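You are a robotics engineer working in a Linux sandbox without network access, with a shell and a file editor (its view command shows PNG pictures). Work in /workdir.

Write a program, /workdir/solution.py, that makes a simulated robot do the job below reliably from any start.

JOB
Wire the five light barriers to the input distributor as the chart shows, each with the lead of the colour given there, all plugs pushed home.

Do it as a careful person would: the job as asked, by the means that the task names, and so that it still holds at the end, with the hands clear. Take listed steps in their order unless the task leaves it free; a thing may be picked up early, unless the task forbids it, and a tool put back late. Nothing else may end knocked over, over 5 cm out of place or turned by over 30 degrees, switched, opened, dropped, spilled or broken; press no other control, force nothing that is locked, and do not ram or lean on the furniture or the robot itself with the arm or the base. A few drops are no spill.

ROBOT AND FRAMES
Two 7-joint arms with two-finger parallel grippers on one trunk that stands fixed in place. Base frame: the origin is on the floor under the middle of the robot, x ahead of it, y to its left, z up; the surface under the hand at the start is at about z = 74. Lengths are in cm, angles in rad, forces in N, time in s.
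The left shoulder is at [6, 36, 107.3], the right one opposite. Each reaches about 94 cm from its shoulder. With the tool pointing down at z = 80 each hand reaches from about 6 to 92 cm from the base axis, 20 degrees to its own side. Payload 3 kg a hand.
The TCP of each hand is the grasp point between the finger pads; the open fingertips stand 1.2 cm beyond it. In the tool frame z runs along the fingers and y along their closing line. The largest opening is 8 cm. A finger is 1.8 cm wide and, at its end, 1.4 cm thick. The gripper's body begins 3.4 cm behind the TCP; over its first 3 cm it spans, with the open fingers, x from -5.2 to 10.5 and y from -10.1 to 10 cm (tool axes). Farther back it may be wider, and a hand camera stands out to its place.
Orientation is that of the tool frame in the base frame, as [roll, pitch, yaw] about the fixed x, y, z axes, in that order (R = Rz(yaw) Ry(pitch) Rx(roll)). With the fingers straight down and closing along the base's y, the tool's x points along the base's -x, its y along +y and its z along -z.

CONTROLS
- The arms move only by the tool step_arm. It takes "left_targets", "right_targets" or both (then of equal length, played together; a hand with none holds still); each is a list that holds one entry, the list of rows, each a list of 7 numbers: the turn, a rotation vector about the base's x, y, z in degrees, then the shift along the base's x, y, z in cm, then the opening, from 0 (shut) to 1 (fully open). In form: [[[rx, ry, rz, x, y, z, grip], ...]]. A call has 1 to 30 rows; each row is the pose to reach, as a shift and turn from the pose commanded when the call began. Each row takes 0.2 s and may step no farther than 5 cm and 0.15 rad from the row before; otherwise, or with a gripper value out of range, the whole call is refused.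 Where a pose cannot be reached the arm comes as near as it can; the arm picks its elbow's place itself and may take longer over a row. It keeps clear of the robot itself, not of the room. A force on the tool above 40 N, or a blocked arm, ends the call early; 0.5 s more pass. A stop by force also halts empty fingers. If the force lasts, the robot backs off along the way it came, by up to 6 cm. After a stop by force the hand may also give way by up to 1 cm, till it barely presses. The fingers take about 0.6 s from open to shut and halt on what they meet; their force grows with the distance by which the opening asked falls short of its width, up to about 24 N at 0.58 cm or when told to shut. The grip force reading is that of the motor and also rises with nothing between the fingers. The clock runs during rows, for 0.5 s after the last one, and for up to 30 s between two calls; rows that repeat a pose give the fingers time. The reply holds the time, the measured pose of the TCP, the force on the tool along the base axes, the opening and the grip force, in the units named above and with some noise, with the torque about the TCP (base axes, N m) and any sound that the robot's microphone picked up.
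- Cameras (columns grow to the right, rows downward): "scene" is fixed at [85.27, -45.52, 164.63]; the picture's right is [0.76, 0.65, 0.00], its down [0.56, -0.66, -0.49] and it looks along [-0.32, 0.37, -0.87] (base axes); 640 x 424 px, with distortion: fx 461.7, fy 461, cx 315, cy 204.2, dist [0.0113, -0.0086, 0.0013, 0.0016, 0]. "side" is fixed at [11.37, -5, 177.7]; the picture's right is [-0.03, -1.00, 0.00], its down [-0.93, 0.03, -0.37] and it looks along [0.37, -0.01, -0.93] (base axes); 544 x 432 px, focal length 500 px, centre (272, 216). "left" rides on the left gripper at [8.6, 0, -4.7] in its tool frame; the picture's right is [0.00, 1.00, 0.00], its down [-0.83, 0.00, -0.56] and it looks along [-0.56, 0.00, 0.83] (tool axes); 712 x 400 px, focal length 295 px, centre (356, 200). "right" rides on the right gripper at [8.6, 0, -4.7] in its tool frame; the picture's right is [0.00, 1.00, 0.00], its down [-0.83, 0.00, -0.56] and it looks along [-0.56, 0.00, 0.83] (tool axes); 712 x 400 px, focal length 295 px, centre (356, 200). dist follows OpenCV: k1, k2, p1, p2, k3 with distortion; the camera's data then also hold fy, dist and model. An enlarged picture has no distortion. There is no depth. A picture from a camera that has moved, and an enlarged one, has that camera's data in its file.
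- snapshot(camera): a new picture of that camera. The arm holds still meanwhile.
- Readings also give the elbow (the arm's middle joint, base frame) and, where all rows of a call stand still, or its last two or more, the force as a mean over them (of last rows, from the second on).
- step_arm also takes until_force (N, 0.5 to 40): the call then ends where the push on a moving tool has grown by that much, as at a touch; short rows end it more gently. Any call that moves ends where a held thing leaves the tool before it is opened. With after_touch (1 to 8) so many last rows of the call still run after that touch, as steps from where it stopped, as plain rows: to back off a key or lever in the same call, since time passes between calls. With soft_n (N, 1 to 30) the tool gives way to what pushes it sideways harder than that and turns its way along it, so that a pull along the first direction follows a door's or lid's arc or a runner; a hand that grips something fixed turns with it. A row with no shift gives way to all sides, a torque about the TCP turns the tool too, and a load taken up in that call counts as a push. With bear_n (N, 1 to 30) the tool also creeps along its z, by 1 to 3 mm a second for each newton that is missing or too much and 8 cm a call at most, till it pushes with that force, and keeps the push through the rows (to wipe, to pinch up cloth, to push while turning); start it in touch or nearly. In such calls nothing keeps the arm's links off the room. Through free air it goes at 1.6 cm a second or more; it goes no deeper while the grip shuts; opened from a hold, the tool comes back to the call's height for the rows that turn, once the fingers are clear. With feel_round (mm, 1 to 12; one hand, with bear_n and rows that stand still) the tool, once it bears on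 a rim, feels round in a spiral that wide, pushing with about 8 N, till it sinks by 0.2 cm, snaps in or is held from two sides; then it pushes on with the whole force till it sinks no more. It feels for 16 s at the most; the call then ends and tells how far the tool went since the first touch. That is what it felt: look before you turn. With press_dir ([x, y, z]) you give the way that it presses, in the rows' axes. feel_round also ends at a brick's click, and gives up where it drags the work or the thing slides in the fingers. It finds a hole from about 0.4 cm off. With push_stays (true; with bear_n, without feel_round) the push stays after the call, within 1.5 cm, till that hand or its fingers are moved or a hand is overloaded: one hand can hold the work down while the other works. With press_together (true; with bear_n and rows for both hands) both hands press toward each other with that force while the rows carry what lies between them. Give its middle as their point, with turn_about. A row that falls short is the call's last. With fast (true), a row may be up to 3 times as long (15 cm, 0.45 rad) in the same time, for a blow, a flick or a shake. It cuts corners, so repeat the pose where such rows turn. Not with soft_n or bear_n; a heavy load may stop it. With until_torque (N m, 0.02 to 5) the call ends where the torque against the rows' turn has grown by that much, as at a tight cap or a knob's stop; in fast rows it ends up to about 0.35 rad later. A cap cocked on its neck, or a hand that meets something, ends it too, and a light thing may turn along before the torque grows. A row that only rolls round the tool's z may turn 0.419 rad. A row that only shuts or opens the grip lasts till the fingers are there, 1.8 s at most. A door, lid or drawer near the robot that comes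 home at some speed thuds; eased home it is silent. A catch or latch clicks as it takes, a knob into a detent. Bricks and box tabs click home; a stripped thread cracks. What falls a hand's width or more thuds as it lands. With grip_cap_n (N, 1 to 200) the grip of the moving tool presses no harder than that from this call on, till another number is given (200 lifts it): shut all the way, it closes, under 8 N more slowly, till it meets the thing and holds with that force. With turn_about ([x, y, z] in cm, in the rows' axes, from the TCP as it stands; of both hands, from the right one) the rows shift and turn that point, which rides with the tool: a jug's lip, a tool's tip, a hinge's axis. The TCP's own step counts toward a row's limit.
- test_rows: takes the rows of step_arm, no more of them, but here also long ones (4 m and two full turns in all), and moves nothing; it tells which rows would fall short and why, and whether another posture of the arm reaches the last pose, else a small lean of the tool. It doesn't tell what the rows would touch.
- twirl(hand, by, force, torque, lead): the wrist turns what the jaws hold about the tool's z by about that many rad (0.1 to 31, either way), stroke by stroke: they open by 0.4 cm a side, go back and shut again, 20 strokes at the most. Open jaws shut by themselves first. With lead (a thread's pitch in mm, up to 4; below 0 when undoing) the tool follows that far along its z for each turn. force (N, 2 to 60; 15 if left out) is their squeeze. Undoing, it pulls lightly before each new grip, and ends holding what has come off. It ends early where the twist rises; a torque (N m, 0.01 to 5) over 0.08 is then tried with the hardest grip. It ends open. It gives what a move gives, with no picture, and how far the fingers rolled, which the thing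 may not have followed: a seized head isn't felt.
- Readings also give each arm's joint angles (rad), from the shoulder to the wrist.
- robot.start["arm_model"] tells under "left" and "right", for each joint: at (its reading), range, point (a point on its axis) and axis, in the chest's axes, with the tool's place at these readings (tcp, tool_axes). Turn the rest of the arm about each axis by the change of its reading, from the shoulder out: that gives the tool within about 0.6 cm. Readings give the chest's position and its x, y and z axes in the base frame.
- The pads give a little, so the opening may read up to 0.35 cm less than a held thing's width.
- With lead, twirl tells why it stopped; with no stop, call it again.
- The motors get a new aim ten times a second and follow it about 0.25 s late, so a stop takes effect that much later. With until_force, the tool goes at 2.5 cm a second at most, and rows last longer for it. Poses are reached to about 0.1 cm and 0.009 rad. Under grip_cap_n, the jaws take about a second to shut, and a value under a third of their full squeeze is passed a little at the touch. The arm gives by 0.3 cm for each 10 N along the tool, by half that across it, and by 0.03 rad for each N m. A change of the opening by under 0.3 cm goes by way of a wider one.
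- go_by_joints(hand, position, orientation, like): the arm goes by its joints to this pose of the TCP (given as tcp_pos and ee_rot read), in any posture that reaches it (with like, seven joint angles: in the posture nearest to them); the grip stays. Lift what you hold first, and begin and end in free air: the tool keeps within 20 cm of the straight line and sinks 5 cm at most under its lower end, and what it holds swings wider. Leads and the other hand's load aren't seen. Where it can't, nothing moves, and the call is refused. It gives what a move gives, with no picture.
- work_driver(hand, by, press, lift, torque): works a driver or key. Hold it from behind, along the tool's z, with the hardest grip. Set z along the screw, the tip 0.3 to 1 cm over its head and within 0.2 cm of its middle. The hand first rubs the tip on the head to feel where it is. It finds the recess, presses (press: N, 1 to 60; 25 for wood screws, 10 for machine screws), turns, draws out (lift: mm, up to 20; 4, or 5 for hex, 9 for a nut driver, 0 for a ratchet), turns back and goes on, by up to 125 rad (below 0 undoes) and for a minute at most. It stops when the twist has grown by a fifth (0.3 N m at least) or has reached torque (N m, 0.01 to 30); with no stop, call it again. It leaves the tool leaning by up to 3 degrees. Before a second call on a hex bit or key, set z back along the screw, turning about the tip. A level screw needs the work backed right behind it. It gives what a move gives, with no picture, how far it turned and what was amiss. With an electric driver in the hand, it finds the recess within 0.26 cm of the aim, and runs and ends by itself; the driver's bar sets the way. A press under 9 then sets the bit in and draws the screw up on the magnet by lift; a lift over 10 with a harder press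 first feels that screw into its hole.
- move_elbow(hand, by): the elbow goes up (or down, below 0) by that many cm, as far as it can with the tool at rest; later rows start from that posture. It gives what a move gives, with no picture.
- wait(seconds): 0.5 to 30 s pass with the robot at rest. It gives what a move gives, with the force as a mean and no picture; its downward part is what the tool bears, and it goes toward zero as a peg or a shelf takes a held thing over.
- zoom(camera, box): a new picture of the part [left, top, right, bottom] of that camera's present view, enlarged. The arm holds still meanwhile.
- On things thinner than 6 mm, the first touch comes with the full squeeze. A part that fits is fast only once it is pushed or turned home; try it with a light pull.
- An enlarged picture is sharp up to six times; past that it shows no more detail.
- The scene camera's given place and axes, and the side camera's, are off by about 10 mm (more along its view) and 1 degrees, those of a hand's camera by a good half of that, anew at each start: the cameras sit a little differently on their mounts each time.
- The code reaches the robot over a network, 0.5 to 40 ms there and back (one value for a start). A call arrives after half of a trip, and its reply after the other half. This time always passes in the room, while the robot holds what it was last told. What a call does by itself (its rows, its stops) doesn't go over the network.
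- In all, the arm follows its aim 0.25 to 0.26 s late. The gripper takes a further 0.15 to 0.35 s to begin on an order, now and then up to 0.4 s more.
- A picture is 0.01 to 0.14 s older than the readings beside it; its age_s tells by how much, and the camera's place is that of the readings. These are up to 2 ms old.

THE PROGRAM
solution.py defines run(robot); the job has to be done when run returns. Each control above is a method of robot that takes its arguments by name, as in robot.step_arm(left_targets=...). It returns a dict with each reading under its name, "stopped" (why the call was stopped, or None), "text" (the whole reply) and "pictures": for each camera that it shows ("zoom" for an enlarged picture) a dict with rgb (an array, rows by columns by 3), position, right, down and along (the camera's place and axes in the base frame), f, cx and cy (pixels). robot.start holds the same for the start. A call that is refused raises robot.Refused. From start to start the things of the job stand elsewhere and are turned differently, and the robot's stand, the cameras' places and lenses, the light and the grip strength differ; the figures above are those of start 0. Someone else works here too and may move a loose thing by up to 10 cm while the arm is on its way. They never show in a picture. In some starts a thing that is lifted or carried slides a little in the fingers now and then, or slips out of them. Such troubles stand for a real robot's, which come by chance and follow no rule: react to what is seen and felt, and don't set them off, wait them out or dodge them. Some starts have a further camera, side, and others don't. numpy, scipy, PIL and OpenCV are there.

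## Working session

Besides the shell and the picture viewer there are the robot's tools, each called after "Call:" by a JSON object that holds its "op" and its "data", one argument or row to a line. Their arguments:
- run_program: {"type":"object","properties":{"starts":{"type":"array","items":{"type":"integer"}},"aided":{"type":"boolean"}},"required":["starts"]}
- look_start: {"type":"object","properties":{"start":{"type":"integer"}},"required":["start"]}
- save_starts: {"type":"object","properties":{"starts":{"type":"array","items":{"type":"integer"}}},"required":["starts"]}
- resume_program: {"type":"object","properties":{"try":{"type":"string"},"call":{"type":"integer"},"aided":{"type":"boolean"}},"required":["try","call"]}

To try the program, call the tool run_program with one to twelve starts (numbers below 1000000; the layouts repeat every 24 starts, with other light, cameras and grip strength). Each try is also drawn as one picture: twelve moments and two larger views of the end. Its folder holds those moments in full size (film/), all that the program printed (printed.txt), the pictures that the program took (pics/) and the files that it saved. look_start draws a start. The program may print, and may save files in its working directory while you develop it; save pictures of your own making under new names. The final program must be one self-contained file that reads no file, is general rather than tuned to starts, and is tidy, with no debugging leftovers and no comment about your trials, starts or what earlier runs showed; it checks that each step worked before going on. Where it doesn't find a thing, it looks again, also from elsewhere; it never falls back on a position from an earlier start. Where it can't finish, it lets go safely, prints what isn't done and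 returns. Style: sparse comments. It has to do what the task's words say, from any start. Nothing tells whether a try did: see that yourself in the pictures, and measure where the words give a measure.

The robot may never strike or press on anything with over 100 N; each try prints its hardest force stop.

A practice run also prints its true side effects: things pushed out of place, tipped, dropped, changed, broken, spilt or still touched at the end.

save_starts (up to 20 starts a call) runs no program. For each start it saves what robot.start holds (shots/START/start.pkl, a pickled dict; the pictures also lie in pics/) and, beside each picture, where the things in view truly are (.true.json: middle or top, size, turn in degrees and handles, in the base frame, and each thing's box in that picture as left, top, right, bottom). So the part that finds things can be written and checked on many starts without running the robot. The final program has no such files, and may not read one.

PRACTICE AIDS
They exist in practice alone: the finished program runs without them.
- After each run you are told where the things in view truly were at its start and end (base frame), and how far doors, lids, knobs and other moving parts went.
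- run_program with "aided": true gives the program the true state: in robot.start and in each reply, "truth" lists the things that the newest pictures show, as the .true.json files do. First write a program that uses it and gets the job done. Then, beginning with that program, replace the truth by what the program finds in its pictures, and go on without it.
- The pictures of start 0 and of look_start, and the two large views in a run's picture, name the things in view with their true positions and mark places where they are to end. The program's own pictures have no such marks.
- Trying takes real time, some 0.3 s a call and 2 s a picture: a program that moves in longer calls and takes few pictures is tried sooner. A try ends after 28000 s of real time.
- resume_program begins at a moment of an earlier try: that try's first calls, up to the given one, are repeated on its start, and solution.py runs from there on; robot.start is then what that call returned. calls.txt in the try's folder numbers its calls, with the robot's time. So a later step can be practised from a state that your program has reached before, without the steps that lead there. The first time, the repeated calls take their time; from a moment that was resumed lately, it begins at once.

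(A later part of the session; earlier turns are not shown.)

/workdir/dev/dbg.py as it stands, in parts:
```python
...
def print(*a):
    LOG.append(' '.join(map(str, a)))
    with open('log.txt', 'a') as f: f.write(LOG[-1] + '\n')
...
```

Call:
{"op": "run_program", "data": {
  "starts": [75,76,77,78,79,80,81,82,83,84,85,86],
  "aided": false
}}

```text
start 75: the program ran to its end; ended at 611 s after 347 calls; force stops 0; side effects: none; picture: runs/032_start75/film.png
truly, at the start (base frame, cm): yellow lead middle [59.3, 0.9, 74.3]; yellow plug middle [59.4, 28.5, 74.7], turned -1.0 degrees; yellow plug middle [58.7, -26.8, 74.7], turned 179.0 degrees; green lead middle [70.4, -8.6, 74.4]; green plug middle [64.1, 18.2, 74.7], turned 12.0 degrees; green plug middle [70.5, -35.6, 74.7], turned 164.0 degrees; blue lead middle [54.2, -10.8, 74.4]; blue plug middle [51.5, 16.4, 74.7], turned 5.0 degrees; blue plug middle [54.8, -38.3, 74.7], turned -177.0 degrees; red lead middle [67.4, 1.1, 74.3]; red plug middle [70.0, 26.8, 74.7], turned 19.0 degrees; red plug middle [60.3, -24.9, 74.7], turned 175.0 degrees; black lead middle [53.1, -1.3, 74.3]; black plug middle [52.4, 26.3, 74.7], turned 6.0 degrees; black plug middle [53.2, -29.0, 74.7], turned -179.0 degrees
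truly, at the end (base frame, cm): yellow lead middle [62.2, 5.3, 76.0]; yellow plug middle [73.6, 24.0, 78.2], turned -89.0 degrees; yellow plug middle [73.6, -9.2, 78.2], turned -90.0 degrees; green lead middle [62.6, 0.3, 75.7]; green plug middle [73.6, 19.0, 78.2], turned -89.0 degrees; green plug middle [73.6, -17.6, 78.2], turned -92.0 degrees; blue lead middle [59.4, 3.1, 75.8]; blue plug middle [73.7, 14.0, 78.2], turned -89.0 degrees; blue plug middle [73.6, -5.0, 78.2], turned -90.0 degrees; red lead middle [63.3, -2.9, 75.7]; red plug middle [73.6, 9.0, 78.2], turned -89.0 degrees; red plug middle [73.6, -21.9, 78.2], turned -85.0 degrees; black lead middle [59.7, -1.7, 75.9]; black plug middle [73.6, 4.0, 78.2], turned -86.0 degrees; black plug middle [73.6, -13.4, 78.2], turned -91.0 degrees
blue<lay green<lay red<lay | seats 10 pushes 10 rakes 0 leant 0
All ten plugs are home.

start 76: the program ran to its end; ended at 714 s after 413 calls; force stops 0; side effects: none; picture: runs/032_start76/film.png
truly, at the start (base frame, cm): yellow lead middle [68.6, 7.7, 74.4]; yellow plug middle [64.1, 35.0, 74.7], turned 6.0 degrees; yellow plug middle [73.8, -19.5, 74.7], turned -172.0 degrees; green lead middle [71.6, -3.3, 74.3]; green plug middle [74.2, 24.2, 74.7], turned -9.0 degrees; green plug middle [68.5, -30.9, 74.7], turned 171.0 degrees; blue lead middle [53.5, 6.9, 74.5]; blue plug middle [57.8, 34.2, 74.7], turned 173.0 degrees; blue plug middle [50.2, -20.3, 74.7], turned -6.0 degrees; red lead middle [60.4, -9.4, 74.3]; red plug middle [61.5, 18.2, 74.7], turned -2.0 degrees; red plug middle [59.1, -37.0, 74.7], turned 178.0 degrees; black lead middle [52.0, -12.9, 74.3]; black plug middle [53.3, 14.6, 74.7], turned -8.0 degrees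; black plug middle [50.2, -40.5, 74.7], turned 177.0 degrees
truly, at the end (base frame, cm): yellow lead middle [61.9, 0.9, 75.9]; yellow plug middle [73.7, 19.0, 78.2], turned -90.0 degrees; yellow plug middle [73.6, -14.2, 78.2], turned -90.0 degrees; green lead middle [62.5, -4.2, 76.2]; green plug middle [73.6, 14.0, 78.2], turned 94.0 degrees; green plug middle [73.6, -22.6, 78.2], turned -89.0 degrees; blue lead middle [59.4, -2.4, 76.0]; blue plug middle [73.7, 9.0, 78.2], turned -90.0 degrees; blue plug middle [73.6, -10.0, 78.2], turned -91.0 degrees; red lead middle [62.7, -7.9, 75.9]; red plug middle [73.7, 4.0, 78.2], turned 89.0 degrees; red plug middle [73.6, -26.8, 78.2], turned -90.0 degrees; black lead middle [59.2, -10.2, 75.9]; black plug middle [73.6, -1.0, 78.2], turned -90.0 degrees; black plug middle [73.6, -18.4, 78.2], turned 94.0 degrees
blue>lay red<lay yellow<spread green>spread | seats 10 pushes 10 rakes 0 leant 0
All ten plugs are home.

start 77: the program ran to its end; ended at 639 s after 364 calls; force stops 0; side effects: none; picture: runs/032_start77/film.png
truly, at the start (base frame, cm): yellow lead middle [64.4, -9.8, 74.3]; yellow plug middle [65.4, 17.8, 74.7], turned -9.0 degrees; yellow plug middle [65.1, -37.4, 74.7], turned 179.0 degrees; green lead middle [67.6, 4.9, 74.3]; green plug middle [69.5, 32.4, 74.7], turned -8.0 degrees; green plug middle [66.2, -22.5, 74.7], turned -175.0 degrees; blue lead middle [49.9, -3.7, 74.3]; blue plug middle [50.6, 23.9, 74.7], turned -2.0 degrees; blue plug middle [48.8, -31.3, 74.7], turned 178.0 degrees; red lead middle [69.4, -1.6, 74.4]; red plug middle [63.2, 25.0, 74.7], turned 5.0 degrees; red plug middle [69.6, -27.6, 74.7], turned 152.0 degrees; black lead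 middle [58.1, 8.1, 74.3]; black plug middle [60.8, 35.6, 74.7], turned -6.0 degrees; black plug middle [55.1, -19.4, 74.7], turned 174.0 degrees
truly, at the end (base frame, cm): yellow lead middle [62.3, 5.2, 75.8]; yellow plug middle [73.6, 24.0, 78.2], turned -89.0 degrees; yellow plug middle [73.6, -9.2, 78.2], turned -87.0 degrees; green lead middle [62.7, 1.3, 75.9]; green plug middle [73.6, 19.0, 78.2], turned -89.0 degrees; green plug middle [73.6, -17.6, 78.2], turned -90.0 degrees; blue lead middle [59.4, 3.2, 75.8]; blue plug middle [73.6, 14.0, 78.2], turned -88.0 degrees; blue plug middle [73.6, -5.0, 78.2], turned -91.0 degrees; red lead middle [62.1, -4.0, 75.7]; red plug middle [73.6, 9.0, 78.2], turned 90.0 degrees; red plug middle [73.6, -21.8, 78.2], turned -90.0 degrees; black lead middle [62.5, 1.2, 75.8]; black plug middle [73.6, 4.0, 78.2], turned -90.0 degrees; black plug middle [73.6, -13.4, 78.2], turned -91.0 degrees
yellow<lay red>lay green<spread | seats 10 pushes 10 rakes 0 leant 0
All ten plugs are home.

start 78: the program ran to its end; ended at 708 s after 406 calls; force stops 0; side effects: none; picture: runs/032_start78/film.png
truly, at the start (base frame, cm): yellow lead middle [56.2, 5.2, 74.3]; yellow plug middle [51.5, 32.4, 74.7], turned 9.0 degrees; yellow plug middle [60.4, -22.1, 74.7], turned -176.0 degrees; green lead middle [56.5, -15.7, 74.4]; green plug middle [58.5, 11.6, 74.7], turned 0.0 degrees; green plug middle [56.1, -43.0, 74.7], turned 177.0 degrees; blue lead middle [41.7, 4.8, 74.4]; blue plug middle [44.8, 32.2, 74.7], turned -7.0 degrees; blue plug middle [38.3, -22.6, 74.7], turned 173.0 degrees; red lead middle [50.6, -3.6, 74.3]; red plug middle [50.3, 24.0, 74.7], turned 0.0 degrees; red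 plug middle [50.6, -31.3, 74.7], turned -180.0 degrees; black lead middle [41.5, -1.4, 74.3]; black plug middle [38.2, 26.0, 74.7], turned 7.0 degrees; black plug middle [44.5, -28.9, 74.7], turned -173.0 degrees; wiring chart middle [84.5, -6.6, 87.3], turned -90.0 degrees
truly, at the end (base frame, cm): yellow lead middle [52.6, -0.2, 76.1]; yellow plug middle [63.6, 18.9, 78.2], turned -89.0 degrees; yellow plug middle [63.6, -14.2, 78.2], turned -92.0 degrees; green lead middle [52.7, -4.9, 75.8]; green plug middle [63.7, 14.0, 78.2], turned -89.0 degrees; green plug middle [63.6, -22.6, 78.2], turned 106.0 degrees; blue lead middle [49.4, -2.3, 75.9]; blue plug middle [63.6, 9.0, 78.2], turned -88.0 degrees; blue plug middle [63.6, -10.0, 78.2], turned -92.0 degrees; red lead middle [52.9, -8.2, 75.8]; red plug middle [63.6, 4.0, 78.2], turned -89.0 degrees; red plug middle [63.6, -26.8, 78.2], turned -90.0 degrees; black lead middle [49.5, -7.1, 76.0]; black plug middle [63.6, -1.0, 78.2], turned -23.0 degrees; black plug middle [63.6, -18.4, 78.2], turned -95.0 degrees
blue>lay green>spread yellow<spread black<lay | seats 10 pushes 10 rakes 0 leant 0
All ten plugs are home.

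start 79: the program ran to its end; ended at 757 s after 445 calls; force stops 0; side effects: none; picture: runs/032_start79/film.png
truly, at the start (base frame, cm): yellow lead middle [57.3, 6.8, 74.3]; yellow plug middle [58.2, 34.4, 74.7], turned -2.0 degrees; yellow plug middle [56.5, -20.8, 74.7], turned -180.0 degrees; green lead middle [64.2, -4.3, 74.4]; green plug middle [70.5, 22.6, 74.7], turned -20.0 degrees; green plug middle [57.5, -31.1, 74.7], turned 162.0 degrees; blue lead middle [56.0, 5.9, 74.4]; blue plug middle [50.3, 32.9, 74.7], turned -169.0 degrees; blue plug middle [64.1, -20.3, 74.7], turned 24.0 degrees; red lead middle [69.5, -12.0, 74.3]; red plug middle [73.4, 15.3, 74.7], turned 165.0 degrees; red plug middle [68.0, -39.7, 74.7], turned -3.0 degrees; black lead middle [54.6, -7.1, 74.3]; black plug middle [56.3, 20.5, 74.7], turned -12.0 degrees; black plug middle [54.9, -34.7, 74.7], turned -179.0 degrees
truly, at the end (base frame, cm): yellow lead middle [61.5, 6.9, 75.8]; yellow plug middle [73.7, 24.0, 78.2], turned -90.0 degrees; yellow plug middle [73.6, -9.2, 78.2], turned -91.0 degrees; green lead middle [62.4, 0.5, 76.1]; green plug middle [73.7, 19.0, 78.2], turned -90.0 degrees; green plug middle [73.6, -17.6, 78.2], turned -90.0 degrees; blue lead middle [60.1, 1.4, 75.9]; blue plug middle [73.7, 14.0, 78.2], turned -90.0 degrees; blue plug middle [73.6, -5.0, 78.2], turned -93.0 degrees; red lead middle [61.1, -6.7, 75.6]; red plug middle [73.6, 9.0, 78.2], turned 88.0 degrees; red plug middle [73.6, -21.8, 78.2], turned 90.0 degrees; black lead middle [62.1, -0.1, 76.2]; black plug middle [73.6, 4.0, 78.2], turned -90.0 degrees; black plug middle [73.6, -13.4, 78.2], turned -91.0 degrees
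black<lay blue>lay green>spread red>spread red>lay | seats 10 pushes 10 rakes 0 leant 0
All ten plugs are home.

start 80: the program ran to its end; ended at 826 s after 474 calls; force stops 0; side effects: none; picture: runs/032_start80/film.png
truly, at the start (base frame, cm): yellow lead middle [58.9, 6.8, 74.3]; yellow plug middle [57.5, 34.4, 74.7], turned 3.0 degrees; yellow plug middle [60.0, -20.8, 74.7], turned -177.0 degrees; green lead middle [71.6, -4.1, 74.3]; green plug middle [74.2, 23.4, 74.7], turned -6.0 degrees; green plug middle [71.3, -31.7, 74.7], turned -175.0 degrees; blue lead middle [54.9, 9.1, 74.3]; blue plug middle [53.6, 36.7, 74.7], turned 2.0 degrees; blue plug middle [55.8, -18.5, 74.7], turned -178.0 degrees; red lead middle [70.3, 8.4, 74.4]; red plug middle [68.7, 36.0, 74.7], turned -176.0 degrees; red plug middle [72.8, -19.0, 74.7], turned 3.0 degrees; black lead middle [64.8, -1.2, 74.3]; black plug middle [63.6, 26.4, 74.7], turned 2.0 degrees; black plug middle [65.8, -28.8, 74.7], turned -178.0 degrees
truly, at the end (base frame, cm): yellow lead middle [61.6, 5.9, 75.9]; yellow plug middle [73.7, 24.0, 78.2], turned -90.0 degrees; yellow plug middle [73.6, -9.2, 78.2], turned 90.0 degrees; green lead middle [62.4, 0.3, 75.8]; green plug middle [73.7, 19.0, 78.2], turned -90.0 degrees; green plug middle [73.6, -17.6, 78.2], turned 91.0 degrees; blue lead middle [59.8, 1.6, 75.9]; blue plug middle [73.6, 14.0, 78.2], turned -91.0 degrees; blue plug middle [73.6, -5.0, 78.2], turned -92.0 degrees; red lead middle [61.9, -4.6, 75.7]; red plug middle [73.6, 9.0, 78.2], turned -89.0 degrees; red plug middle [73.6, -21.8, 78.2], turned -91.0 degrees; black lead middle [61.6, -1.8, 75.9]; black plug middle [73.6, 4.0, 78.2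], turned -90.0 degrees; black plug middle [73.6, -13.4, 78.2], turned -90.0 degrees
yellow>lay blue>lay black>lay red<spread green>spread | seats 10 pushes 10 rakes 0 leant 0
All ten plugs are home.

start 81: the program ran to its end; ended at 775 s after 438 calls; force stops 0; side effects: none; picture: runs/032_start81/film.png
truly, at the start (base frame, cm): yellow lead middle [54.5, -19.0, 74.3]; yellow plug middle [53.8, 8.6, 74.7], turned 175.0 degrees; yellow plug middle [54.9, -46.7, 74.7], turned -4.0 degrees; green lead middle [65.0, -20.9, 74.3]; green plug middle [64.0, 6.7, 74.7], turned 2.0 degrees; green plug middle [65.7, -48.6, 74.7], turned -178.0 degrees; blue lead middle [48.1, -10.4, 74.3]; blue plug middle [43.9, 16.9, 74.7], turned 12.0 degrees; blue plug middle [48.7, -38.0, 74.7], turned 173.0 degrees; red lead middle [54.9, -22.4, 74.4]; red plug middle [60.0, 4.6, 74.7], turned -12.0 degrees; red plug middle [47.9, -49.1, 74.7], turned 167.0 degrees; black lead middle [52.0, -10.7, 74.5]; black plug middle [56.8, 16.2, 74.7], turned -9.0 degrees; black plug middle [46.9, -37.6, 74.7], turned 176.0 degrees
truly, at the end (base frame, cm): yellow lead middle [57.0, -4.5, 75.8]; yellow plug middle [68.6, 14.0, 78.2], turned -89.0 degrees; yellow plug middle [68.6, -19.2, 78.2], turned -97.0 degrees; green lead middle [57.2, -9.1, 76.4]; green plug middle [68.6, 9.0, 78.2], turned 89.0 degrees; green plug middle [68.6, -27.6, 78.2], turned -103.0 degrees; blue lead middle [56.9, -5.7, 76.1]; blue plug middle [68.6, 4.0, 78.2], turned 90.0 degrees; blue plug middle [68.6, -15.0, 78.2], turned -90.0 degrees; red lead middle [56.4, -15.5, 75.7]; red plug middle [68.6, -1.0, 78.2], turned -63.0 degrees; red plug middle [68.6, -31.8, 78.2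], turned -90.0 degrees; black lead middle [56.0, -10.0, 75.9]; black plug middle [68.6, -6.0, 78.2], turned -89.0 degrees; black plug middle [68.6, -23.4, 78.2], turned -91.0 degrees
red<lay green>spread yellow<lay black<spread blue<lay red>lay | seats 10 pushes 10 rakes 0 leant 0
Trying again: the fingers caught more than the plug.
All ten plugs are home.

start 82: the program ran to its end; ended at 788 s after 429 calls; force stops 0; side effects: none; picture: runs/032_start82/film.png
truly, at the start (base frame, cm): yellow lead middle [58.6, -3.7, 74.3]; yellow plug middle [58.3, 24.0, 74.7], turned 0.0 degrees; yellow plug middle [58.6, -31.3, 74.7], turned -180.0 degrees; green lead middle [65.4, -11.1, 74.3]; green plug middle [65.2, 16.6, 74.7], turned 0.0 degrees; green plug middle [65.1, -38.7, 74.7], turned 178.0 degrees; blue lead middle [53.4, 8.7, 74.4]; blue plug middle [55.1, 36.2, 74.7], turned -4.0 degrees; blue plug middle [51.0, -18.8, 74.7], turned 176.0 degrees; red lead middle [68.0, 0.0, 74.3]; red plug middle [70.9, 27.5, 74.7], turned -6.0 degrees; red plug middle [61.9, -26.8, 74.7], turned 158.0 degrees; black lead middle [53.4, -0.1, 74.3]; black plug middle [51.3, 27.4, 74.7], turned 4.0 degrees; black plug middle [55.1, -27.7, 74.7], turned -176.0 degrees
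truly, at the end (base frame, cm): yellow lead middle [62.8, 4.5, 75.9]; yellow plug middle [73.7, 24.0, 78.2], turned -89.0 degrees; yellow plug middle [73.6, -9.2, 78.2], turned -95.0 degrees; green lead middle [62.7, 0.6, 76.1]; green plug middle [73.7, 19.0, 78.2], turned -89.0 degrees; green plug middle [73.6, -17.6, 78.2], turned -96.0 degrees; blue lead middle [59.3, 4.6, 75.8]; blue plug middle [73.7, 14.0, 78.2], turned -90.0 degrees; blue plug middle [73.6, -5.0, 78.2], turned -91.0 degrees; red lead middle [63.8, -3.6, 76.1]; red plug middle [73.6, 9.0, 78.2], turned -90.0 degrees; red plug middle [73.6, -21.8, 78.2], turned 91.0 degrees; black lead middle [59.3, -3.4, 75.7]; black plug middle [73.6, 4.0, 78.2], turned -89.0 degrees; black plug middle [73.6, -13.4, 78.2], turned -91.0 degrees
red<lay green>spread black>lay red>lay red<spread | seats 10 pushes 10 rakes 0 leant 0
Trying again: the fingers did not close on the lead.
Trying again: the fingers landed on something.
All ten plugs are home.

start 83: the program ran to its end; ended at 700 s after 413 calls; force stops 0; side effects: none; picture: runs/032_start83/film.png
truly, at the start (base frame, cm): yellow lead middle [61.9, 4.7, 74.3]; yellow plug middle [65.0, 32.2, 74.7], turned -7.0 degrees; yellow plug middle [58.5, -22.7, 74.7], turned 173.0 degrees; green lead middle [71.4, -7.9, 74.3]; green plug middle [70.7, 19.7, 74.7], turned 1.0 degrees; green plug middle [71.8, -35.6, 74.7], turned -179.0 degrees; blue lead middle [49.8, -3.4, 74.3]; blue plug middle [50.0, 24.2, 74.7], turned -1.0 degrees; blue plug middle [49.3, -31.1, 74.7], turned 179.0 degrees; red lead middle [66.2, -15.8, 74.3]; red plug middle [65.2, 11.8, 74.7], turned 2.0 degrees; red plug middle [66.8, -43.5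, 74.7], turned -178.0 degrees; black lead middle [56.2, -16.5, 74.3]; black plug middle [54.5, 11.1, 74.7], turned 3.0 degrees; black plug middle [57.5, -44.1, 74.7], turned -177.0 degrees
truly, at the end (base frame, cm): yellow lead middle [61.5, 1.6, 75.8]; yellow plug middle [73.6, 19.0, 78.2], turned -89.0 degrees; yellow plug middle [73.6, -14.2, 78.2], turned -93.0 degrees; green lead middle [62.3, -4.1, 75.9]; green plug middle [73.7, 14.0, 78.2], turned 90.0 degrees; green plug middle [73.6, -22.6, 78.2], turned 94.0 degrees; blue lead middle [60.1, -4.0, 76.0]; blue plug middle [73.6, 9.0, 78.2], turned -88.0 degrees; blue plug middle [73.6, -10.0, 78.2], turned -91.0 degrees; red lead middle [61.7, -9.9, 75.8]; red plug middle [73.6, 4.0, 78.2], turned -86.0 degrees; red plug middle [73.6, -26.8, 78.2], turned -90.0 degrees; black lead middle [59.2, -9.3, 76.0]; black plug middle [73.6, -1.0, 78.2], turned 82.0 degrees; black plug middle [73.6, -18.4, 78.1], turned -97.0 degrees
black<lay yellow>lay red>spread green>spread | seats 10 pushes 10 rakes 0 leant 0
All ten plugs are home.

start 84: the program ran to its end; ended at 628 s after 369 calls; force stops 0; side effects: none; picture: runs/032_start84/film.png
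truly, at the start (base frame, cm): yellow lead middle [63.3, 1.4, 74.3]; yellow plug middle [62.7, 29.0, 74.7], turned 1.0 degrees; yellow plug middle [63.5, -26.2, 74.7], turned -179.0 degrees; green lead middle [74.0, -15.8, 74.3]; green plug middle [73.2, 11.7, 74.7], turned 1.0 degrees; green plug middle [74.2, -43.3, 74.7], turned -179.0 degrees; blue lead middle [54.8, 1.4, 74.3]; blue plug middle [54.3, 29.0, 74.7], turned 1.0 degrees; blue plug middle [55.0, -26.3, 74.7], turned -179.0 degrees; red lead middle [73.5, -14.7, 74.4]; red plug middle [68.3, 12.5, 74.7], turned 7.0 degrees; red plug middle [78.8, -41.8, 74.7], turned -172.0 degrees; black lead middle [61.4, -11.3, 74.3]; black plug middle [58.7, 16.2, 74.7], turned 5.0 degrees; black plug middle [63.8, -38.8, 74.7], turned -175.0 degrees
truly, at the end (base frame, cm): yellow lead middle [67.4, -0.1, 75.9]; yellow plug middle [78.7, 19.0, 78.2], turned -90.0 degrees; yellow plug middle [78.6, -14.2, 78.2], turned -92.0 degrees; green lead middle [67.4, -4.4, 75.9]; green plug middle [78.7, 14.0, 78.2], turned -90.0 degrees; green plug middle [78.6, -22.6, 78.2], turned -90.0 degrees; blue lead middle [64.3, -0.5, 75.9]; blue plug middle [78.7, 9.0, 78.2], turned -90.0 degrees; blue plug middle [78.6, -10.0, 78.2], turned -92.0 degrees; red lead middle [66.5, -10.1, 75.6]; red plug middle [78.6, 4.0, 78.2], turned -87.0 degrees; red plug middle [78.6, -26.8, 78.2], turned -91.0 degrees; black lead middle [65.1, -6.2, 76.0]; black plug middle [78.6, -1.0, 78.2], turned -89.0 degrees; black plug middle [78.6, -18.4, 78.2], turned -91.0 degrees
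yellow>lay red>lay green>spread | seats 10 pushes 10 rakes 0 leant 0
All ten plugs are home.

start 85: the program ran to its end; ended at 702 s after 416 calls; force stops 0; side effects: none; picture: runs/032_start85/film.png
truly, at the start (base frame, cm): yellow lead middle [49.9, 8.0, 74.3]; yellow plug middle [50.5, 35.5, 74.7], turned -3.0 degrees; yellow plug middle [49.5, -19.3, 74.7], turned 168.0 degrees; green lead middle [60.0, 5.8, 74.4]; green plug middle [65.0, 32.5, 74.7], turned -1.0 degrees; green plug middle [55.8, -21.0, 74.7], turned 173.0 degrees; blue lead middle [41.8, 7.4, 74.3]; blue plug middle [41.4, 35.1, 74.7], turned 0.0 degrees; blue plug middle [41.8, -20.2, 74.7], turned -180.0 degrees; red lead middle [61.1, -8.6, 74.3]; red plug middle [59.9, 18.9, 74.7], turned -1.0 degrees; red plug middle [60.4, -36.1, 74.7], turned 179.0 degrees; black lead middle [48.7, 1.3, 74.4]; black plug middle [51.7, 28.4, 74.7], turned 2.0 degrees; black plug middle [47.7, -25.8, 74.7], turned -171.0 degrees; insulating tape middle [90.5, -30.0, 74.9], turned -90.0 degrees
truly, at the end (base frame, cm): yellow lead middle [52.2, 5.4, 75.9]; yellow plug middle [63.7, 24.0, 78.2], turned -90.0 degrees; yellow plug middle [63.6, -9.2, 78.2], turned -91.0 degrees; green lead middle [52.2, 1.0, 76.2]; green plug middle [63.7, 19.0, 78.2], turned -89.0 degrees; green plug middle [63.6, -17.6, 78.2], turned -92.0 degrees; blue lead middle [49.5, 2.5, 75.9]; blue plug middle [63.7, 14.0, 78.2], turned -90.0 degrees; blue plug middle [63.6, -5.0, 78.2], turned -93.0 degrees; red lead middle [51.4, -7.5, 75.7]; red plug middle [63.6, 9.0, 78.2], turned -86.0 degrees; red plug middle [63.6, -21.8, 78.2], turned -90.0 degrees; black lead middle [51.9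, 0.4, 76.2]; black plug middle [63.7, 4.0, 78.2], turned -88.0 degrees; black plug middle [63.6, -13.4, 78.2], turned -90.0 degrees
black<lay yellow>lay green<spread red>spread | seats 10 pushes 10 rakes 0 leant 0
All ten plugs are home.

start 86: the program ran to its end; ended at 1050 s after 631 calls; force stops 0; side effects: none; picture: runs/032_start86/film.png
truly, at the start (base frame, cm): yellow lead middle [64.9, -20.9, 74.4]; yellow plug middle [66.6, 6.6, 74.7], turned -5.0 degrees; yellow plug middle [61.7, -48.3, 74.7], turned 168.0 degrees; green lead middle [67.3, -2.6, 74.4]; green plug middle [69.1, 24.9, 74.7], turned -6.0 degrees; green plug middle [64.9, -30.1, 74.7], turned 174.0 degrees; blue lead middle [49.6, -3.2, 74.3]; blue plug middle [52.4, 24.3, 74.7], turned -6.0 degrees; blue plug middle [46.4, -30.7, 74.7], turned 174.0 degrees; red lead middle [63.1, -10.3, 74.3]; red plug middle [64.7, 17.2, 74.7], turned -3.0 degrees; red plug middle [55.9, -36.6, 74.7], turned 151.0 degrees; black lead middle [55.1, -10.1, 74.3]; black plug middle [59.2, 17.2, 74.7], turned -9.0 degrees; black plug middle [50.6, -37.4, 74.7], turned 171.0 degrees
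truly, at the end (base frame, cm): yellow lead middle [57.1, -4.4, 76.2]; yellow plug middle [68.7, 14.0, 78.2], turned -90.0 degrees; yellow plug middle [68.6, -19.2, 78.2], turned -90.0 degrees; green lead middle [57.3, -9.3, 75.9]; green plug middle [68.6, 9.0, 78.2], turned -89.0 degrees; green plug middle [68.6, -27.6, 78.2], turned -91.0 degrees; blue lead middle [54.8, -8.4, 75.9]; blue plug middle [68.6, 4.0, 78.2], turned -84.0 degrees; blue plug middle [68.6, -15.0, 78.2], turned -154.0 degrees; red lead middle [57.1, -14.1, 75.7]; red plug middle [68.6, -1.0, 78.2], turned -90.0 degrees; red plug middle [68.6, -31.8, 78.2], turned -90.0 degrees; black lead middle [54.3, -15.8, 76.0]; black plug middle [68.6, -6.0, 78.2], turned -93.0 degrees; black plug middle [68.6, -23.4, 78.2], turned 99.0 degrees
black<lay red>spread yellow>spread green<lay green<spread green<lay yellow>lay yellow>lay blue<lay | seats 11 pushes 10 rakes 0 leant 0
Trying again: the fingers did not close on the lead.
Trying again: the fingers did not close on the lead.
Trying again: the fingers did not close on the lead.
All ten plugs are home.
```

```bash
cd /workdir && grep -H "GAPS\|PRESS" runs/032_*/log.txt | cut -c10-170; grep -h "STOP" runs/032_*/log.txt | awk '{print $5}' | sort -n | uniq -c | tr '\n' ';'; echo; grep -H "thud\|leant\|passed its" runs/032_*/log.txt | cut -c1-200; echo; grep -v "STOP\|^SURVEY\|close #\|push #" runs/032_start86/log.txt | cut -c1-200; grep -B6 "Trying" runs/032_start82/log.txt runs/030_start74/log.txt runs/032_start81/log.txt | grep -v SURVEY | cut -c1-200
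```

```text
start75/log.txt:GAPS #346 B1 -0.02 B2 -0.03 B3 -0.02 B4 -0.02 B5 0.04 X2 -0.02 X4 0.00 X1 0.00 X5 0.05 X3 -0.01 | least q 0.57
start76/log.txt:GAPS #412 B1 -0.01 B2 -0.01 B3 0.00 B4 0.00 B5 -0.01 X2 0.00 X4 0.00 X1 0.00 X5 -0.01 X3 0.01 | least q 0.57
start77/log.txt:GAPS #363 B1 -0.03 B2 -0.03 B3 -0.02 B4 -0.01 B5 -0.03 X2 -0.05 X4 -0.04 X1 -0.02 X5 -0.04 X3 -0.02 | least q 0.57
start78/log.txt:GAPS #405 B1 0.02 B2 0.02 B3 0.05 B4 0.04 B5 0.03 X2 0.04 X4 0.05 X1 0.05 X5 0.04 X3 0.08 | least q 0.59
start79/log.txt:GAPS #444 B1 0.05 B2 0.04 B3 0.05 B4 0.06 B5 0.04 X2 0.01 X4 0.01 X1 0.04 X5 0.01 X3 0.01 | least q 0.58
start80/log.txt:GAPS #473 B1 -0.02 B2 -0.02 B3 -0.01 B4 0.01 B5 0.01 X2 -0.02 X4 -0.03 X1 -0.02 X5 -0.01 X3 -0.02 | least q 0.59
start81/log.txt:GAPS #150  | least q -
start81/log.txt:GAPS #437 B1 0.01 B2 0.01 B3 0.00 B4 0.02 B5 0.02 X2 -0.01 X4 0.00 X1 -0.01 X5 -0.01 X3 -0.01 | least q 0.58
start82/log.txt:GAPS #167 B5 0.05 X1 0.03 | least q 0.57
start82/log.txt:GAPS #192 B5 0.04 X1 0.03 | least q 0.58
start82/log.txt:GAPS #428 B1 0.01 B2 0.01 B3 0.00 B4 0.02 B5 0.03 X2 0.04 X4 0.01 X1 0.03 X5 0.01 X3 0.04 | least q 0.57
start83/log.txt:GAPS #412 B1 0.01 B2 -0.01 B3 0.02 B4 0.05 B5 0.02 X2 0.04 X4 0.02 X1 0.01 X5 0.02 X3 0.07 | least q 0.57
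start84/log.txt:GAPS #368 B1 0.02 B2 0.02 B3 0.02 B4 0.04 B5 0.05 X2 0.00 X4 -0.02 X1 0.00 X5 -0.01 X3 0.01 | least q 0.58
start85/log.txt:GAPS #415 B1 0.01 B2 0.00 B3 0.02 B4 0.05 B5 0.01 X2 0.03 X4 0.03 X1 0.07 X5 0.03 X3 0.05 | least q 0.55
start86/log.txt:GAPS #275 X4 0.03 | least q 0.65
start86/log.txt:GAPS #302 X4 -0.01 | least q 0.66
start86/log.txt:GAPS #409 B1 0.00 B2 0.01 X4 -0.02 | least q 0.65
start86/log.txt:GAPS #630 B1 0.00 B2 0.01 B3 0.04 B4 -0.01 B5 -0.01 X2 -0.02 X4 -0.01 X1 0.00 X5 -0.01 X3 -0.01 | least q 0.56
      1 0.00;     36 0.01;     37 0.02;     22 0.03;      6 0.04;      8 0.05;      1 0.06;      3 0.07;      1 0.08;      1 0.10;      2 0.12;      1 0.15;      1 0.17;

STEP 3.0 black/left/lay  (-11.0 25.9 0.7) s3.7 k0 p0 r0 d0.68 c0.0 to (-12.0 27.8 1.5) 83
STEP 3.9 red/right/spread  (-13.6 -26.1 0.7) s3.5 k180 p0 r0 d0.68 c0.6 tow (-19.2 -14.9 20.0)>(-27.0 -38.0 20.0) rest (-12.6 4.6 0.7)
   second (-11.1 6.7 0.7) yaw 71 s4.3 k0 p0 r0 d0.96 c1.8
STEP 6.2 yellow/right/spread  (-8.1 -37.6 0.7) s3.5 k0 p0 r0 d0.68 c0.1 tow (-16.9 -13.9 36.0)>(-27.0 -36.0 36.0) rest (-12.9 -5.0 0.7)
   lower #115 left -0.15
   second (-15.1 0.6 0.7) yaw 66 s1.9 k0 p0 r0 d0.96 c2.6
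   #141 r ['until_force'] [43.95, -34.81, 75.27] [-0.6, -0.1, 0.7] 1.34 in row 11 (right hand): the force on the tool changed by as much as []
STEP 3.5 green/left/lay  (-6.5 19.0 0.7) s3.7 k-20 p-5 r0 d0.68 c1.0 to (-4.0 32.2 1.5) 88
STEP 5.8 green/left/spread  (-4.1 32.7 0.7) s3.5 k0 p0 r0 d0.68 c0.1 tow (-21.4 22.0 20.0)>(-27.0 38.0 20.0) rest (-12.1 -4.4 0.7)
   second (-13.8 -7.7 0.7) yaw -66 s3.5 k0 p0 r0 d0.96 c1.5
STEP 16.6 green/right/seat X4 (-11.9 -22.1 0.7) s3.7 k0 p0 r0 d0.68 c0.0
STEP 10.7 green/left/lay  (-9.0 26.7 0.7) s1.1 k-40 p-12 r0 d0.68 c6.9 to (-11.8 21.2 1.5) 86
Trying again: the fingers did not close on the lead.
GAPS #275 X4 0.03 | least q 0.65
STEP 14.1 yellow/right/seat X2 (-23.7 -16.3 0.7) s3.7 k32 p0 r0 d0.96 c5.7
Trying again: the fingers did not close on the lead.
GAPS #302 X4 -0.01 | least q 0.66
STEP 16.2 green/left/seat B2 (-10.6 26.9 0.7) s3.7 k0 p-9 r0 d0.68 c0.4
STEP 7.8 yellow/right/lay  (-25.3 -18.9 0.7) s1.1 k180 p12 r0 d0.68 c2.8 to (-25.0 -27.2 1.5) 89
   #345 r ['until_force'] [43.23, -30.27, 75.41] [-0.2, 0.0, 1.0] 2.35 in row 11 (right hand): the force on the tool changed by as much as []
STEP 15.3 yellow/left/seat B1 (-22.8 26.1 0.7) s3.7 k-20 p0 r0 d0.68 c0.9
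STEP 11.2 yellow/right/lay  (-24.6 -21.6 0.7) s1.1 k140 p0 r0 d0.68 c6.9 to (-20.3 -15.4 1.5) 82
Trying again: the fingers did not close on the lead.
GAPS #409 B1 0.00 B2 0.01 X4 -0.02 | least q 0.65
STEP 14.9 yellow/right/seat X2 (-23.3 -21.4 0.7) s3.7 k10 p0 r0 d0.68 c0.5
STEP 8.9 blue/left/lay  (-18.2 32.1 0.7) s1.1 k180 p24 r0 d0.82 c3.8 to (-22.1 37.5 1.6) -87
STEP 12.3 blue/right/seat X1 (-18.6 -17.7 0.7) s3.7 k0 p0 r0 d0.96 c1.4
STEP 12.4 blue/left/seat B3 (-21.9 34.3 0.7) s3.7 k0 p0 r0 d0.68 c0.1
STEP 18.0 black/right/seat X3 (-16.9 -24.2 0.7) s4.1 k0 p0 r0 d0.96 c1.7
STEP 28.2 red/right/seat X5 (-14.9 -27.5 0.7) s3.7 k0 p0 r0 d0.68 c0.0
STEP 13.6 red/left/seat B4 (-17.8 23.7 0.7) s4.1 k0 p0 r0 d0.96 c2.1
STEP 11.6 black/left/seat B5 (-16.3 27.1 0.7) s3.7 k0 p0 r0 d0.68 c0.0
GAPS #630 B1 0.00 B2 0.01 B3 0.04 B4 -0.01 B5 -0.01 X2 -0.02 X4 -0.01 X1 0.00 X5 -0.01 X3 -0.01 | least q 0.56
All ten plugs are home.
runs/032_start82/log.txt-STEP 12.5 black/left/seat B5 (-23.5 26.2 0.8) s3.7 k0 p0 r0 d0.68 c0.0
runs/032_start82/log.txt-   STOP B5 True extra 0.02 side [-0.01 -0.02] [-0.7, 0.4, -0.1] [-15.7, 4.0, 4.8] w 1.37
runs/032_start82/log.txt-   push #143 True sank 1.19 off [0.04 0.01 0.03] w 1.37 pitch 0.0
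runs/032_start82/log.txt-   close #151 (-19.2 -31.9 0.8) from (-19.0 -31.5 19.9)
runs/032_start82/log.txt-STEP 10.2 black/right/lay  (-19.1 -31.9 0.8) s1.1 k140 p0 r0 d0.68 c6.9 to (-20.3 -36.4 1.5) 82
runs/032_start82/log.txt:Trying again: the fingers did not close on the lead.
--
runs/032_start82/log.txt-   close #173 (-5.5 -23.6 0.8) from (-5.4 -23.1 20.0)
runs/032_start82/log.txt-STEP 7.4 red/right/lay  (-5.5 -23.6 0.8) s2.7 k-40 p24 r0 d0.82 c10.8 to (-12.4 -24.6 1.6) -64
runs/032_start82/log.txt-   #179 r ['until_force'] [69.86, -24.36, 76.98] [-0.4, -0.7, 1.1] 0.0 in row 3 (right hand): the force on the tool changed by as much as  []
runs/032_start82/log.txt-   lower #180 left 0.13
runs/032_start82/log.txt-   #183 r ['until_force'] [69.85, -24.28, 75.87] [0.4, -1.0, 1.1] 4.35 in row 7 (right hand): the force on the tool changed by as much as  []
runs/032_start82/log.txt-   lower #184 left 0.39
runs/032_start82/log.txt:Trying again: the fingers landed on something.
--
runs/030_start74/log.txt-STEP 14.4 green/left/seat B2 (-14.1 23.6 0.8) s3.7 k0 p0 r-4 d0.68 c4.2
runs/030_start74/log.txt-   STOP B2 True extra 0.03 side [-0.01 -0.03] [-1.9, 0.6, 0.5] [-17.4, 1.5, 4.0] w 1.36
runs/030_start74/log.txt-   push #344 True sank 1.33 off [-0.11 -0.03  0.2 ] w 1.36 pitch 0.0
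runs/030_start74/log.txt-   close #352 (-12.4 -26.2 0.8) from (-12.3 -25.6 20.7)
runs/030_start74/log.txt-STEP 9.8 green/right/lay  (-12.2 -26.2 0.8) s1.1 k40 p0 r0 d0.68 c6.4 to (-20.3 -21.4 1.5) -98
runs/030_start74/log.txt:Trying again: the fingers did not close on the lead.
--
runs/032_start81/log.txt-STEP 7.3 yellow/left/lay  (-16.3 17.3 0.8) s3.7 k0 p0 r0 d0.96 c1.7 to (-17.0 27.8 1.8) 92
runs/032_start81/log.txt-   close #115 (-13.1 25.2 0.8) from (-13.0 25.0 19.2)
runs/032_start81/log.txt-STEP 7.5 black/left/spread  (-13.0 25.2 0.8) s3.5 k0 p0 r0 d0.68 c0.1 tow (-22.5 16.0 20.0)>(-22.5 30.0 20.0) rest (-22.5 -15.0 0.8)
runs/032_start81/log.txt-   close #129 (-22.5 -15.0 0.8) from (-21.8 -15.4 19.9)
runs/032_start81/log.txt-   second (-22.9 -17.3 0.8) yaw -88 s4.3 k140 p0 r0 d0.96 c6.9
runs/032_start81/log.txt:Trying again: the fingers caught more than the plug.
```

```bash
cd /workdir && python - <<'E'
import glob,re,collections
n=collections.Counter(); bad=collections.defaultdict(list)
for f in sorted(glob.glob('runs/0[123]*/log.txt')):
    if int(f[5:8])<12: continue
    key=None
    for l in open(f):
        if l.startswith('STEP') or l.startswith('   second'):
            m=re.search(r's([\d.]+) k(-?\d+) p(-?\d+) r(-?\d+) d([\d.]+)',l); key=None
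            if m and float(m[1])>0 :
                k=abs((int(m[2])+90)%180-90); key=(float(m[1]),k); n[key]+=1
        if l.startswith('Trying') and key: bad[key].append(f[5:8]+':'+l[14:].strip()[4:30])
for k in sorted(n): print(k,n[k],len(bad[k]),bad[k] if k[1]>=20 or k[0]<2.8 else collections.Counter(b[4:] for b in bad[k]))
E
grep -n "options = combinations((1.1" -A3 src/g_grasps.py
```

```text
(1.1, 0) 14 0 []
(1.1, 20) 2 0 []
(1.1, 40) 10 6 ['018:lead slipped out of the fi', '027:fingers did not close on t', '030:fingers did not close on t', '032:fingers did not close on t', '032:fingers did not close on t', '032:fingers did not close on t']
(1.9, 0) 14 1 ['021:fingers landed on somethin']
(1.9, 40) 1 0 []
(2.7, 0) 9 4 ['021:ped in row 6 (right hand):', '021:ped in row 9 (left hand): ', '023:fingers landed on somethin', '023:fingers landed on somethin']
(2.7, 20) 2 0 []
(2.7, 40) 1 1 ['032:fingers landed on somethin']
(3.0, 0) 11 0 Counter()
(3.0, 10) 10 0 Counter()
(3.0, 20) 6 0 []
(3.0, 32) 4 1 ['024:ped in row 1 (left hand): ']
(3.4, 0) 22 0 Counter()
(3.4, 10) 1 0 Counter()
(3.4, 20) 3 0 []
(3.4, 32) 3 0 []
(3.5, 0) 198 28 Counter({'fingers landed on somethin': 19, 'other black plug did not c': 1, 'other red plug did not com': 1, 'ped in row 2 (left hand): ': 1, 'other yellow plug did not ': 1, 'other blue plug did not co': 1, 'other green plug did not c': 1, 'ped in row 5 (left hand): ': 1, 'ped in row 6 (left hand): ': 1, 'ped in row 7 (right hand):': 1})
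(3.5, 20) 16 2 ['023:fingers landed on somethin', '023:fingers landed on somethin']
(3.5, 40) 3 0 []
(3.7, 0) 650 11 Counter({'fingers landed on somethin': 5, 'ped in row 2 (left hand): ': 4, 'ped in row 2 (right hand):': 2})
(3.7, 10) 85 1 Counter({'red plug did not snap into': 1})
(3.7, 20) 16 0 []
(3.7, 32) 15 2 ['027:ped in row 3 (left hand): ', '032:fingers did not close on t']
(4.1, 0) 11 0 Counter()
(4.1, 10) 1 0 Counter()
(4.1, 32) 2 0 []
(4.3, 0) 17 4 Counter({'ped in row 5 (left hand): ': 1, 'fingers landed on somethin': 1, 'ped in row 7 (right hand):': 1, 'ped in row 8 (right hand):': 1})
(4.3, 20) 11 3 ['023:fingers landed on somethin', '023:fingers landed on somethin', '023:fingers landed on somethin']
(4.3, 40) 4 1 ['032:fingers caught more than t']
107:        options = combinations((1.1, 1.9, 2.7, 3.5, 4.3), (0, -20, 20, -40, 40, 180, 160, -160, 140, -140),
108-                               (0, -12, 12, 24), (0, -6, 6), (0.68, 0.82, 0.96))
109-    if plug in layout.unseen or not len(options):
110-        return None
```

```bash
cd /workdir && for r in 032_start86 032_start82 030_start74 027_start62; do echo == $r; grep -B3 -A7 "s1.1 k-\?1\?40" runs/$r/log.txt | grep -v "STOP\|push\|until_f" | cut -c1-175; done
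```

```text
== 032_start86
SURVEY #254 t=362 bla(-19,-25,-98|0.76) bla(-12,28,83|0.71) blu(-23,-20,-102|0.81) blu(-18,33,80|0.77) gre(-9,27,70|0.71) red(-15,-28,-87|0.79) red(-16,25,94|0.76) yel(-24,-16
   close #258 (-9.1 26.6 0.7) from (-9.4 27.0 20.3)
STEP 10.7 green/left/lay  (-9.0 26.7 0.7) s1.1 k-40 p-12 r0 d0.68 c6.9 to (-11.8 21.2 1.5) 86
Trying again: the fingers did not close on the lead.
GAPS #275 X4 0.03 | least q 0.65
SURVEY #278 t=397 bla(-18,-24,-103|0.78) bla(-16,29,89|0.61) blu(-23,-20,-102|0.81) blu(-18,33,80|0.79) gre(-11,27,54|0.71) red(-18,26,93|0.86) red(-15,-27,-93|0.80) yel(-24,-
   close #282 (-23.7 -16.4 0.7) from (-22.9 -16.4 20.1)
STEP 14.1 yellow/right/seat X2 (-23.7 -16.3 0.7) s3.7 k32 p0 r0 d0.96 c5.7
Trying again: the fingers did not close on the lead.
GAPS #302 X4 -0.01 | least q 0.66
--
SURVEY #386 t=586 bla(-18,-24,-102|0.78) bla(-16,29,88|0.61) blu(-23,-21,-93|0.84) blu(-18,32,83|0.78) red(-17,26,94|0.83) red(-14,-27,-92|0.80) yel(-25,-22,-101|0.84) 
   close #390 (-24.6 -21.7 0.7) from (-23.8 -21.8 20.1)
STEP 11.2 yellow/right/lay  (-24.6 -21.6 0.7) s1.1 k140 p0 r0 d0.68 c6.9 to (-20.3 -15.4 1.5) 82
Trying again: the fingers did not close on the lead.
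GAPS #409 B1 0.00 B2 0.01 X4 -0.02 | least q 0.65
SURVEY #413 t=625 bla(-16,29,89|0.58) bla(-17,-24,-88|0.53) blu(-19,-21,-96|0.84) blu(-18,32,81|0.79) red(-17,26,94|0.85) red(-15,-27,-90|0.81) yel(-23,-22,-116|0.81) 
   close #417 (-23.3 -21.6 0.7) from (-22.5 -21.7 20.0)
STEP 14.9 yellow/right/seat X2 (-23.3 -21.4 0.7) s3.7 k10 p0 r0 d0.68 c0.5
== 032_start82
SURVEY #148 t=225 bla(-19,-32,-79|0.63) blu(-20,34,96|0.78) gre(-25,19,87|0.75) gre(-26,-34,-91|0.74) red(-15,-25,-96|0.81) red(-15,28,101|0.73) yel(-16,-31,-90|0.81) yel(-17,
   close #151 (-19.2 -31.9 0.8) from (-19.0 -31.5 19.9)
STEP 10.2 black/right/lay  (-19.1 -31.9 0.8) s1.1 k140 p0 r0 d0.68 c6.9 to (-20.3 -36.4 1.5) 82
Trying again: the fingers did not close on the lead.
GAPS #167 B5 0.05 X1 0.03 | least q 0.57
SURVEY #170 t=258 bla(-17,-32,-79|0.77) blu(-20,34,96|0.76) gre(-26,-34,-91|0.73) gre(-25,19,87|0.73) red(-13,28,95|0.73) red(-6,-24,-65|0.70) yel(-17,22,90|0.77) yel(-5,-29,-
   close #173 (-5.5 -23.6 0.8) from (-5.4 -23.1 20.0)
STEP 7.4 red/right/lay  (-5.5 -23.6 0.8) s2.7 k-40 p24 r0 d0.82 c10.8 to (-12.4 -24.6 1.6) -64
   lower #180 left 0.13
== 030_start74
SURVEY #194 t=292 bla(-20,-35,-89|0.76) blu(-23,-36,-85|0.82) blu(-24,18,91|0.80) gre(-12,-30,-88|0.80) gre(-14,24,95|0.78) red(-15,-25,-94|0.83) red(-11,28,86|0.74) yel(-17,3
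   close #197 (-23.2 -35.6 0.8) from (-23.3 -35.2 20.6)
STEP 9.7 blue/right/lay  (-23.1 -35.6 0.8) s1.1 k140 p0 r0 d0.68 c6.9 to (-25.0 -37.9 1.5) 89
   lower #205 left -0.13
SURVEY #219 t=339 bla(-20,-35,-98|0.79) blu(-25,-35,-89|0.81) blu(-25,18,101|0.78) gre(-12,-30,-88|0.80) gre(-14,24,95|0.77) red(-15,-25,-94|0.83) red(-11,28,87|0.75) yel(-17,
   close #224 (-19.6 -35.3 0.8) from (-19.7 -34.8 20.7)
STEP 12.0 black/right/seat X3 (-19.5 -35.4 0.8) s3.7 k0 p0 r0 d0.68 c0.0
SURVEY #248 t=394 blu(-25,-35,-89|0.81) blu(-24,18,101|0.78) gre(-12,-30,-88|0.80) gre(-14,24,95|0.77) red(-15,-25,-95|0.82) red(-11,28,87|0.75) yel(-17,33,90|0.77) 
--
SURVEY #349 t=589 gre(-12,-26,-88|0.83) red(-15,-25,-94|0.83) red(-12,28,89|0.75) 
   close #352 (-12.4 -26.2 0.8) from (-12.3 -25.6 20.7)
STEP 9.8 green/right/lay  (-12.2 -26.2 0.8) s1.1 k40 p0 r0 d0.68 c6.4 to (-20.3 -21.4 1.5) -98
Trying again: the fingers did not close on the lead.
GAPS #368 B1 0.03 B2 0.03 B3 0.01 B5 0.03 X2 0.07 X1 0.11 X3 0.01 | least q 0.57
SURVEY #371 t=621 gre(-14,-26,-70|0.81) red(-20,-25,-90|0.84) red(-14,27,88|0.77) 
   close #374 (-13.9 -25.8 0.8) from (-14.0 -25.3 20.8)
STEP 11.8 green/right/seat X4 (-13.8 -25.8 0.8) s3.7 k0 p0 r0 d0.68 c0.0
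== 027_start62
SURVEY #419 t=653 bla(-19,-25,-100|0.76) bla(-12,28,85|0.66) gre(-10,28,71|0.79) 
   close #423 (-9.7 27.6 0.7) from (-9.5 27.9 19.7)
STEP 9.4 green/left/lay  (-9.6 27.5 0.7) s1.1 k-40 p-12 r0 d0.68 c7.3 to (-16.1 21.2 1.5) 92
Trying again: the fingers did not close on the lead.
GAPS #440 B1 0.05 B3 0.03 B4 0.01 X2 0.05 X4 0.03 X1 0.01 X5 0.03 | least q 0.65
SURVEY #443 t=688 bla(-17,29,96|0.76) bla(-18,-24,-99|0.73) gre(-12,28,54|0.78) 
   close #447 (-18.4 -23.7 0.7) from (-18.7 -23.2 20.0)
STEP 13.3 black/right/seat X3 (-18.3 -23.7 0.7) s3.7 k0 p0 r0 d0.68 c0.0
SURVEY #469 t=734 bla(-17,28,94|0.74) gre(-11,28,64|0.78) 
```

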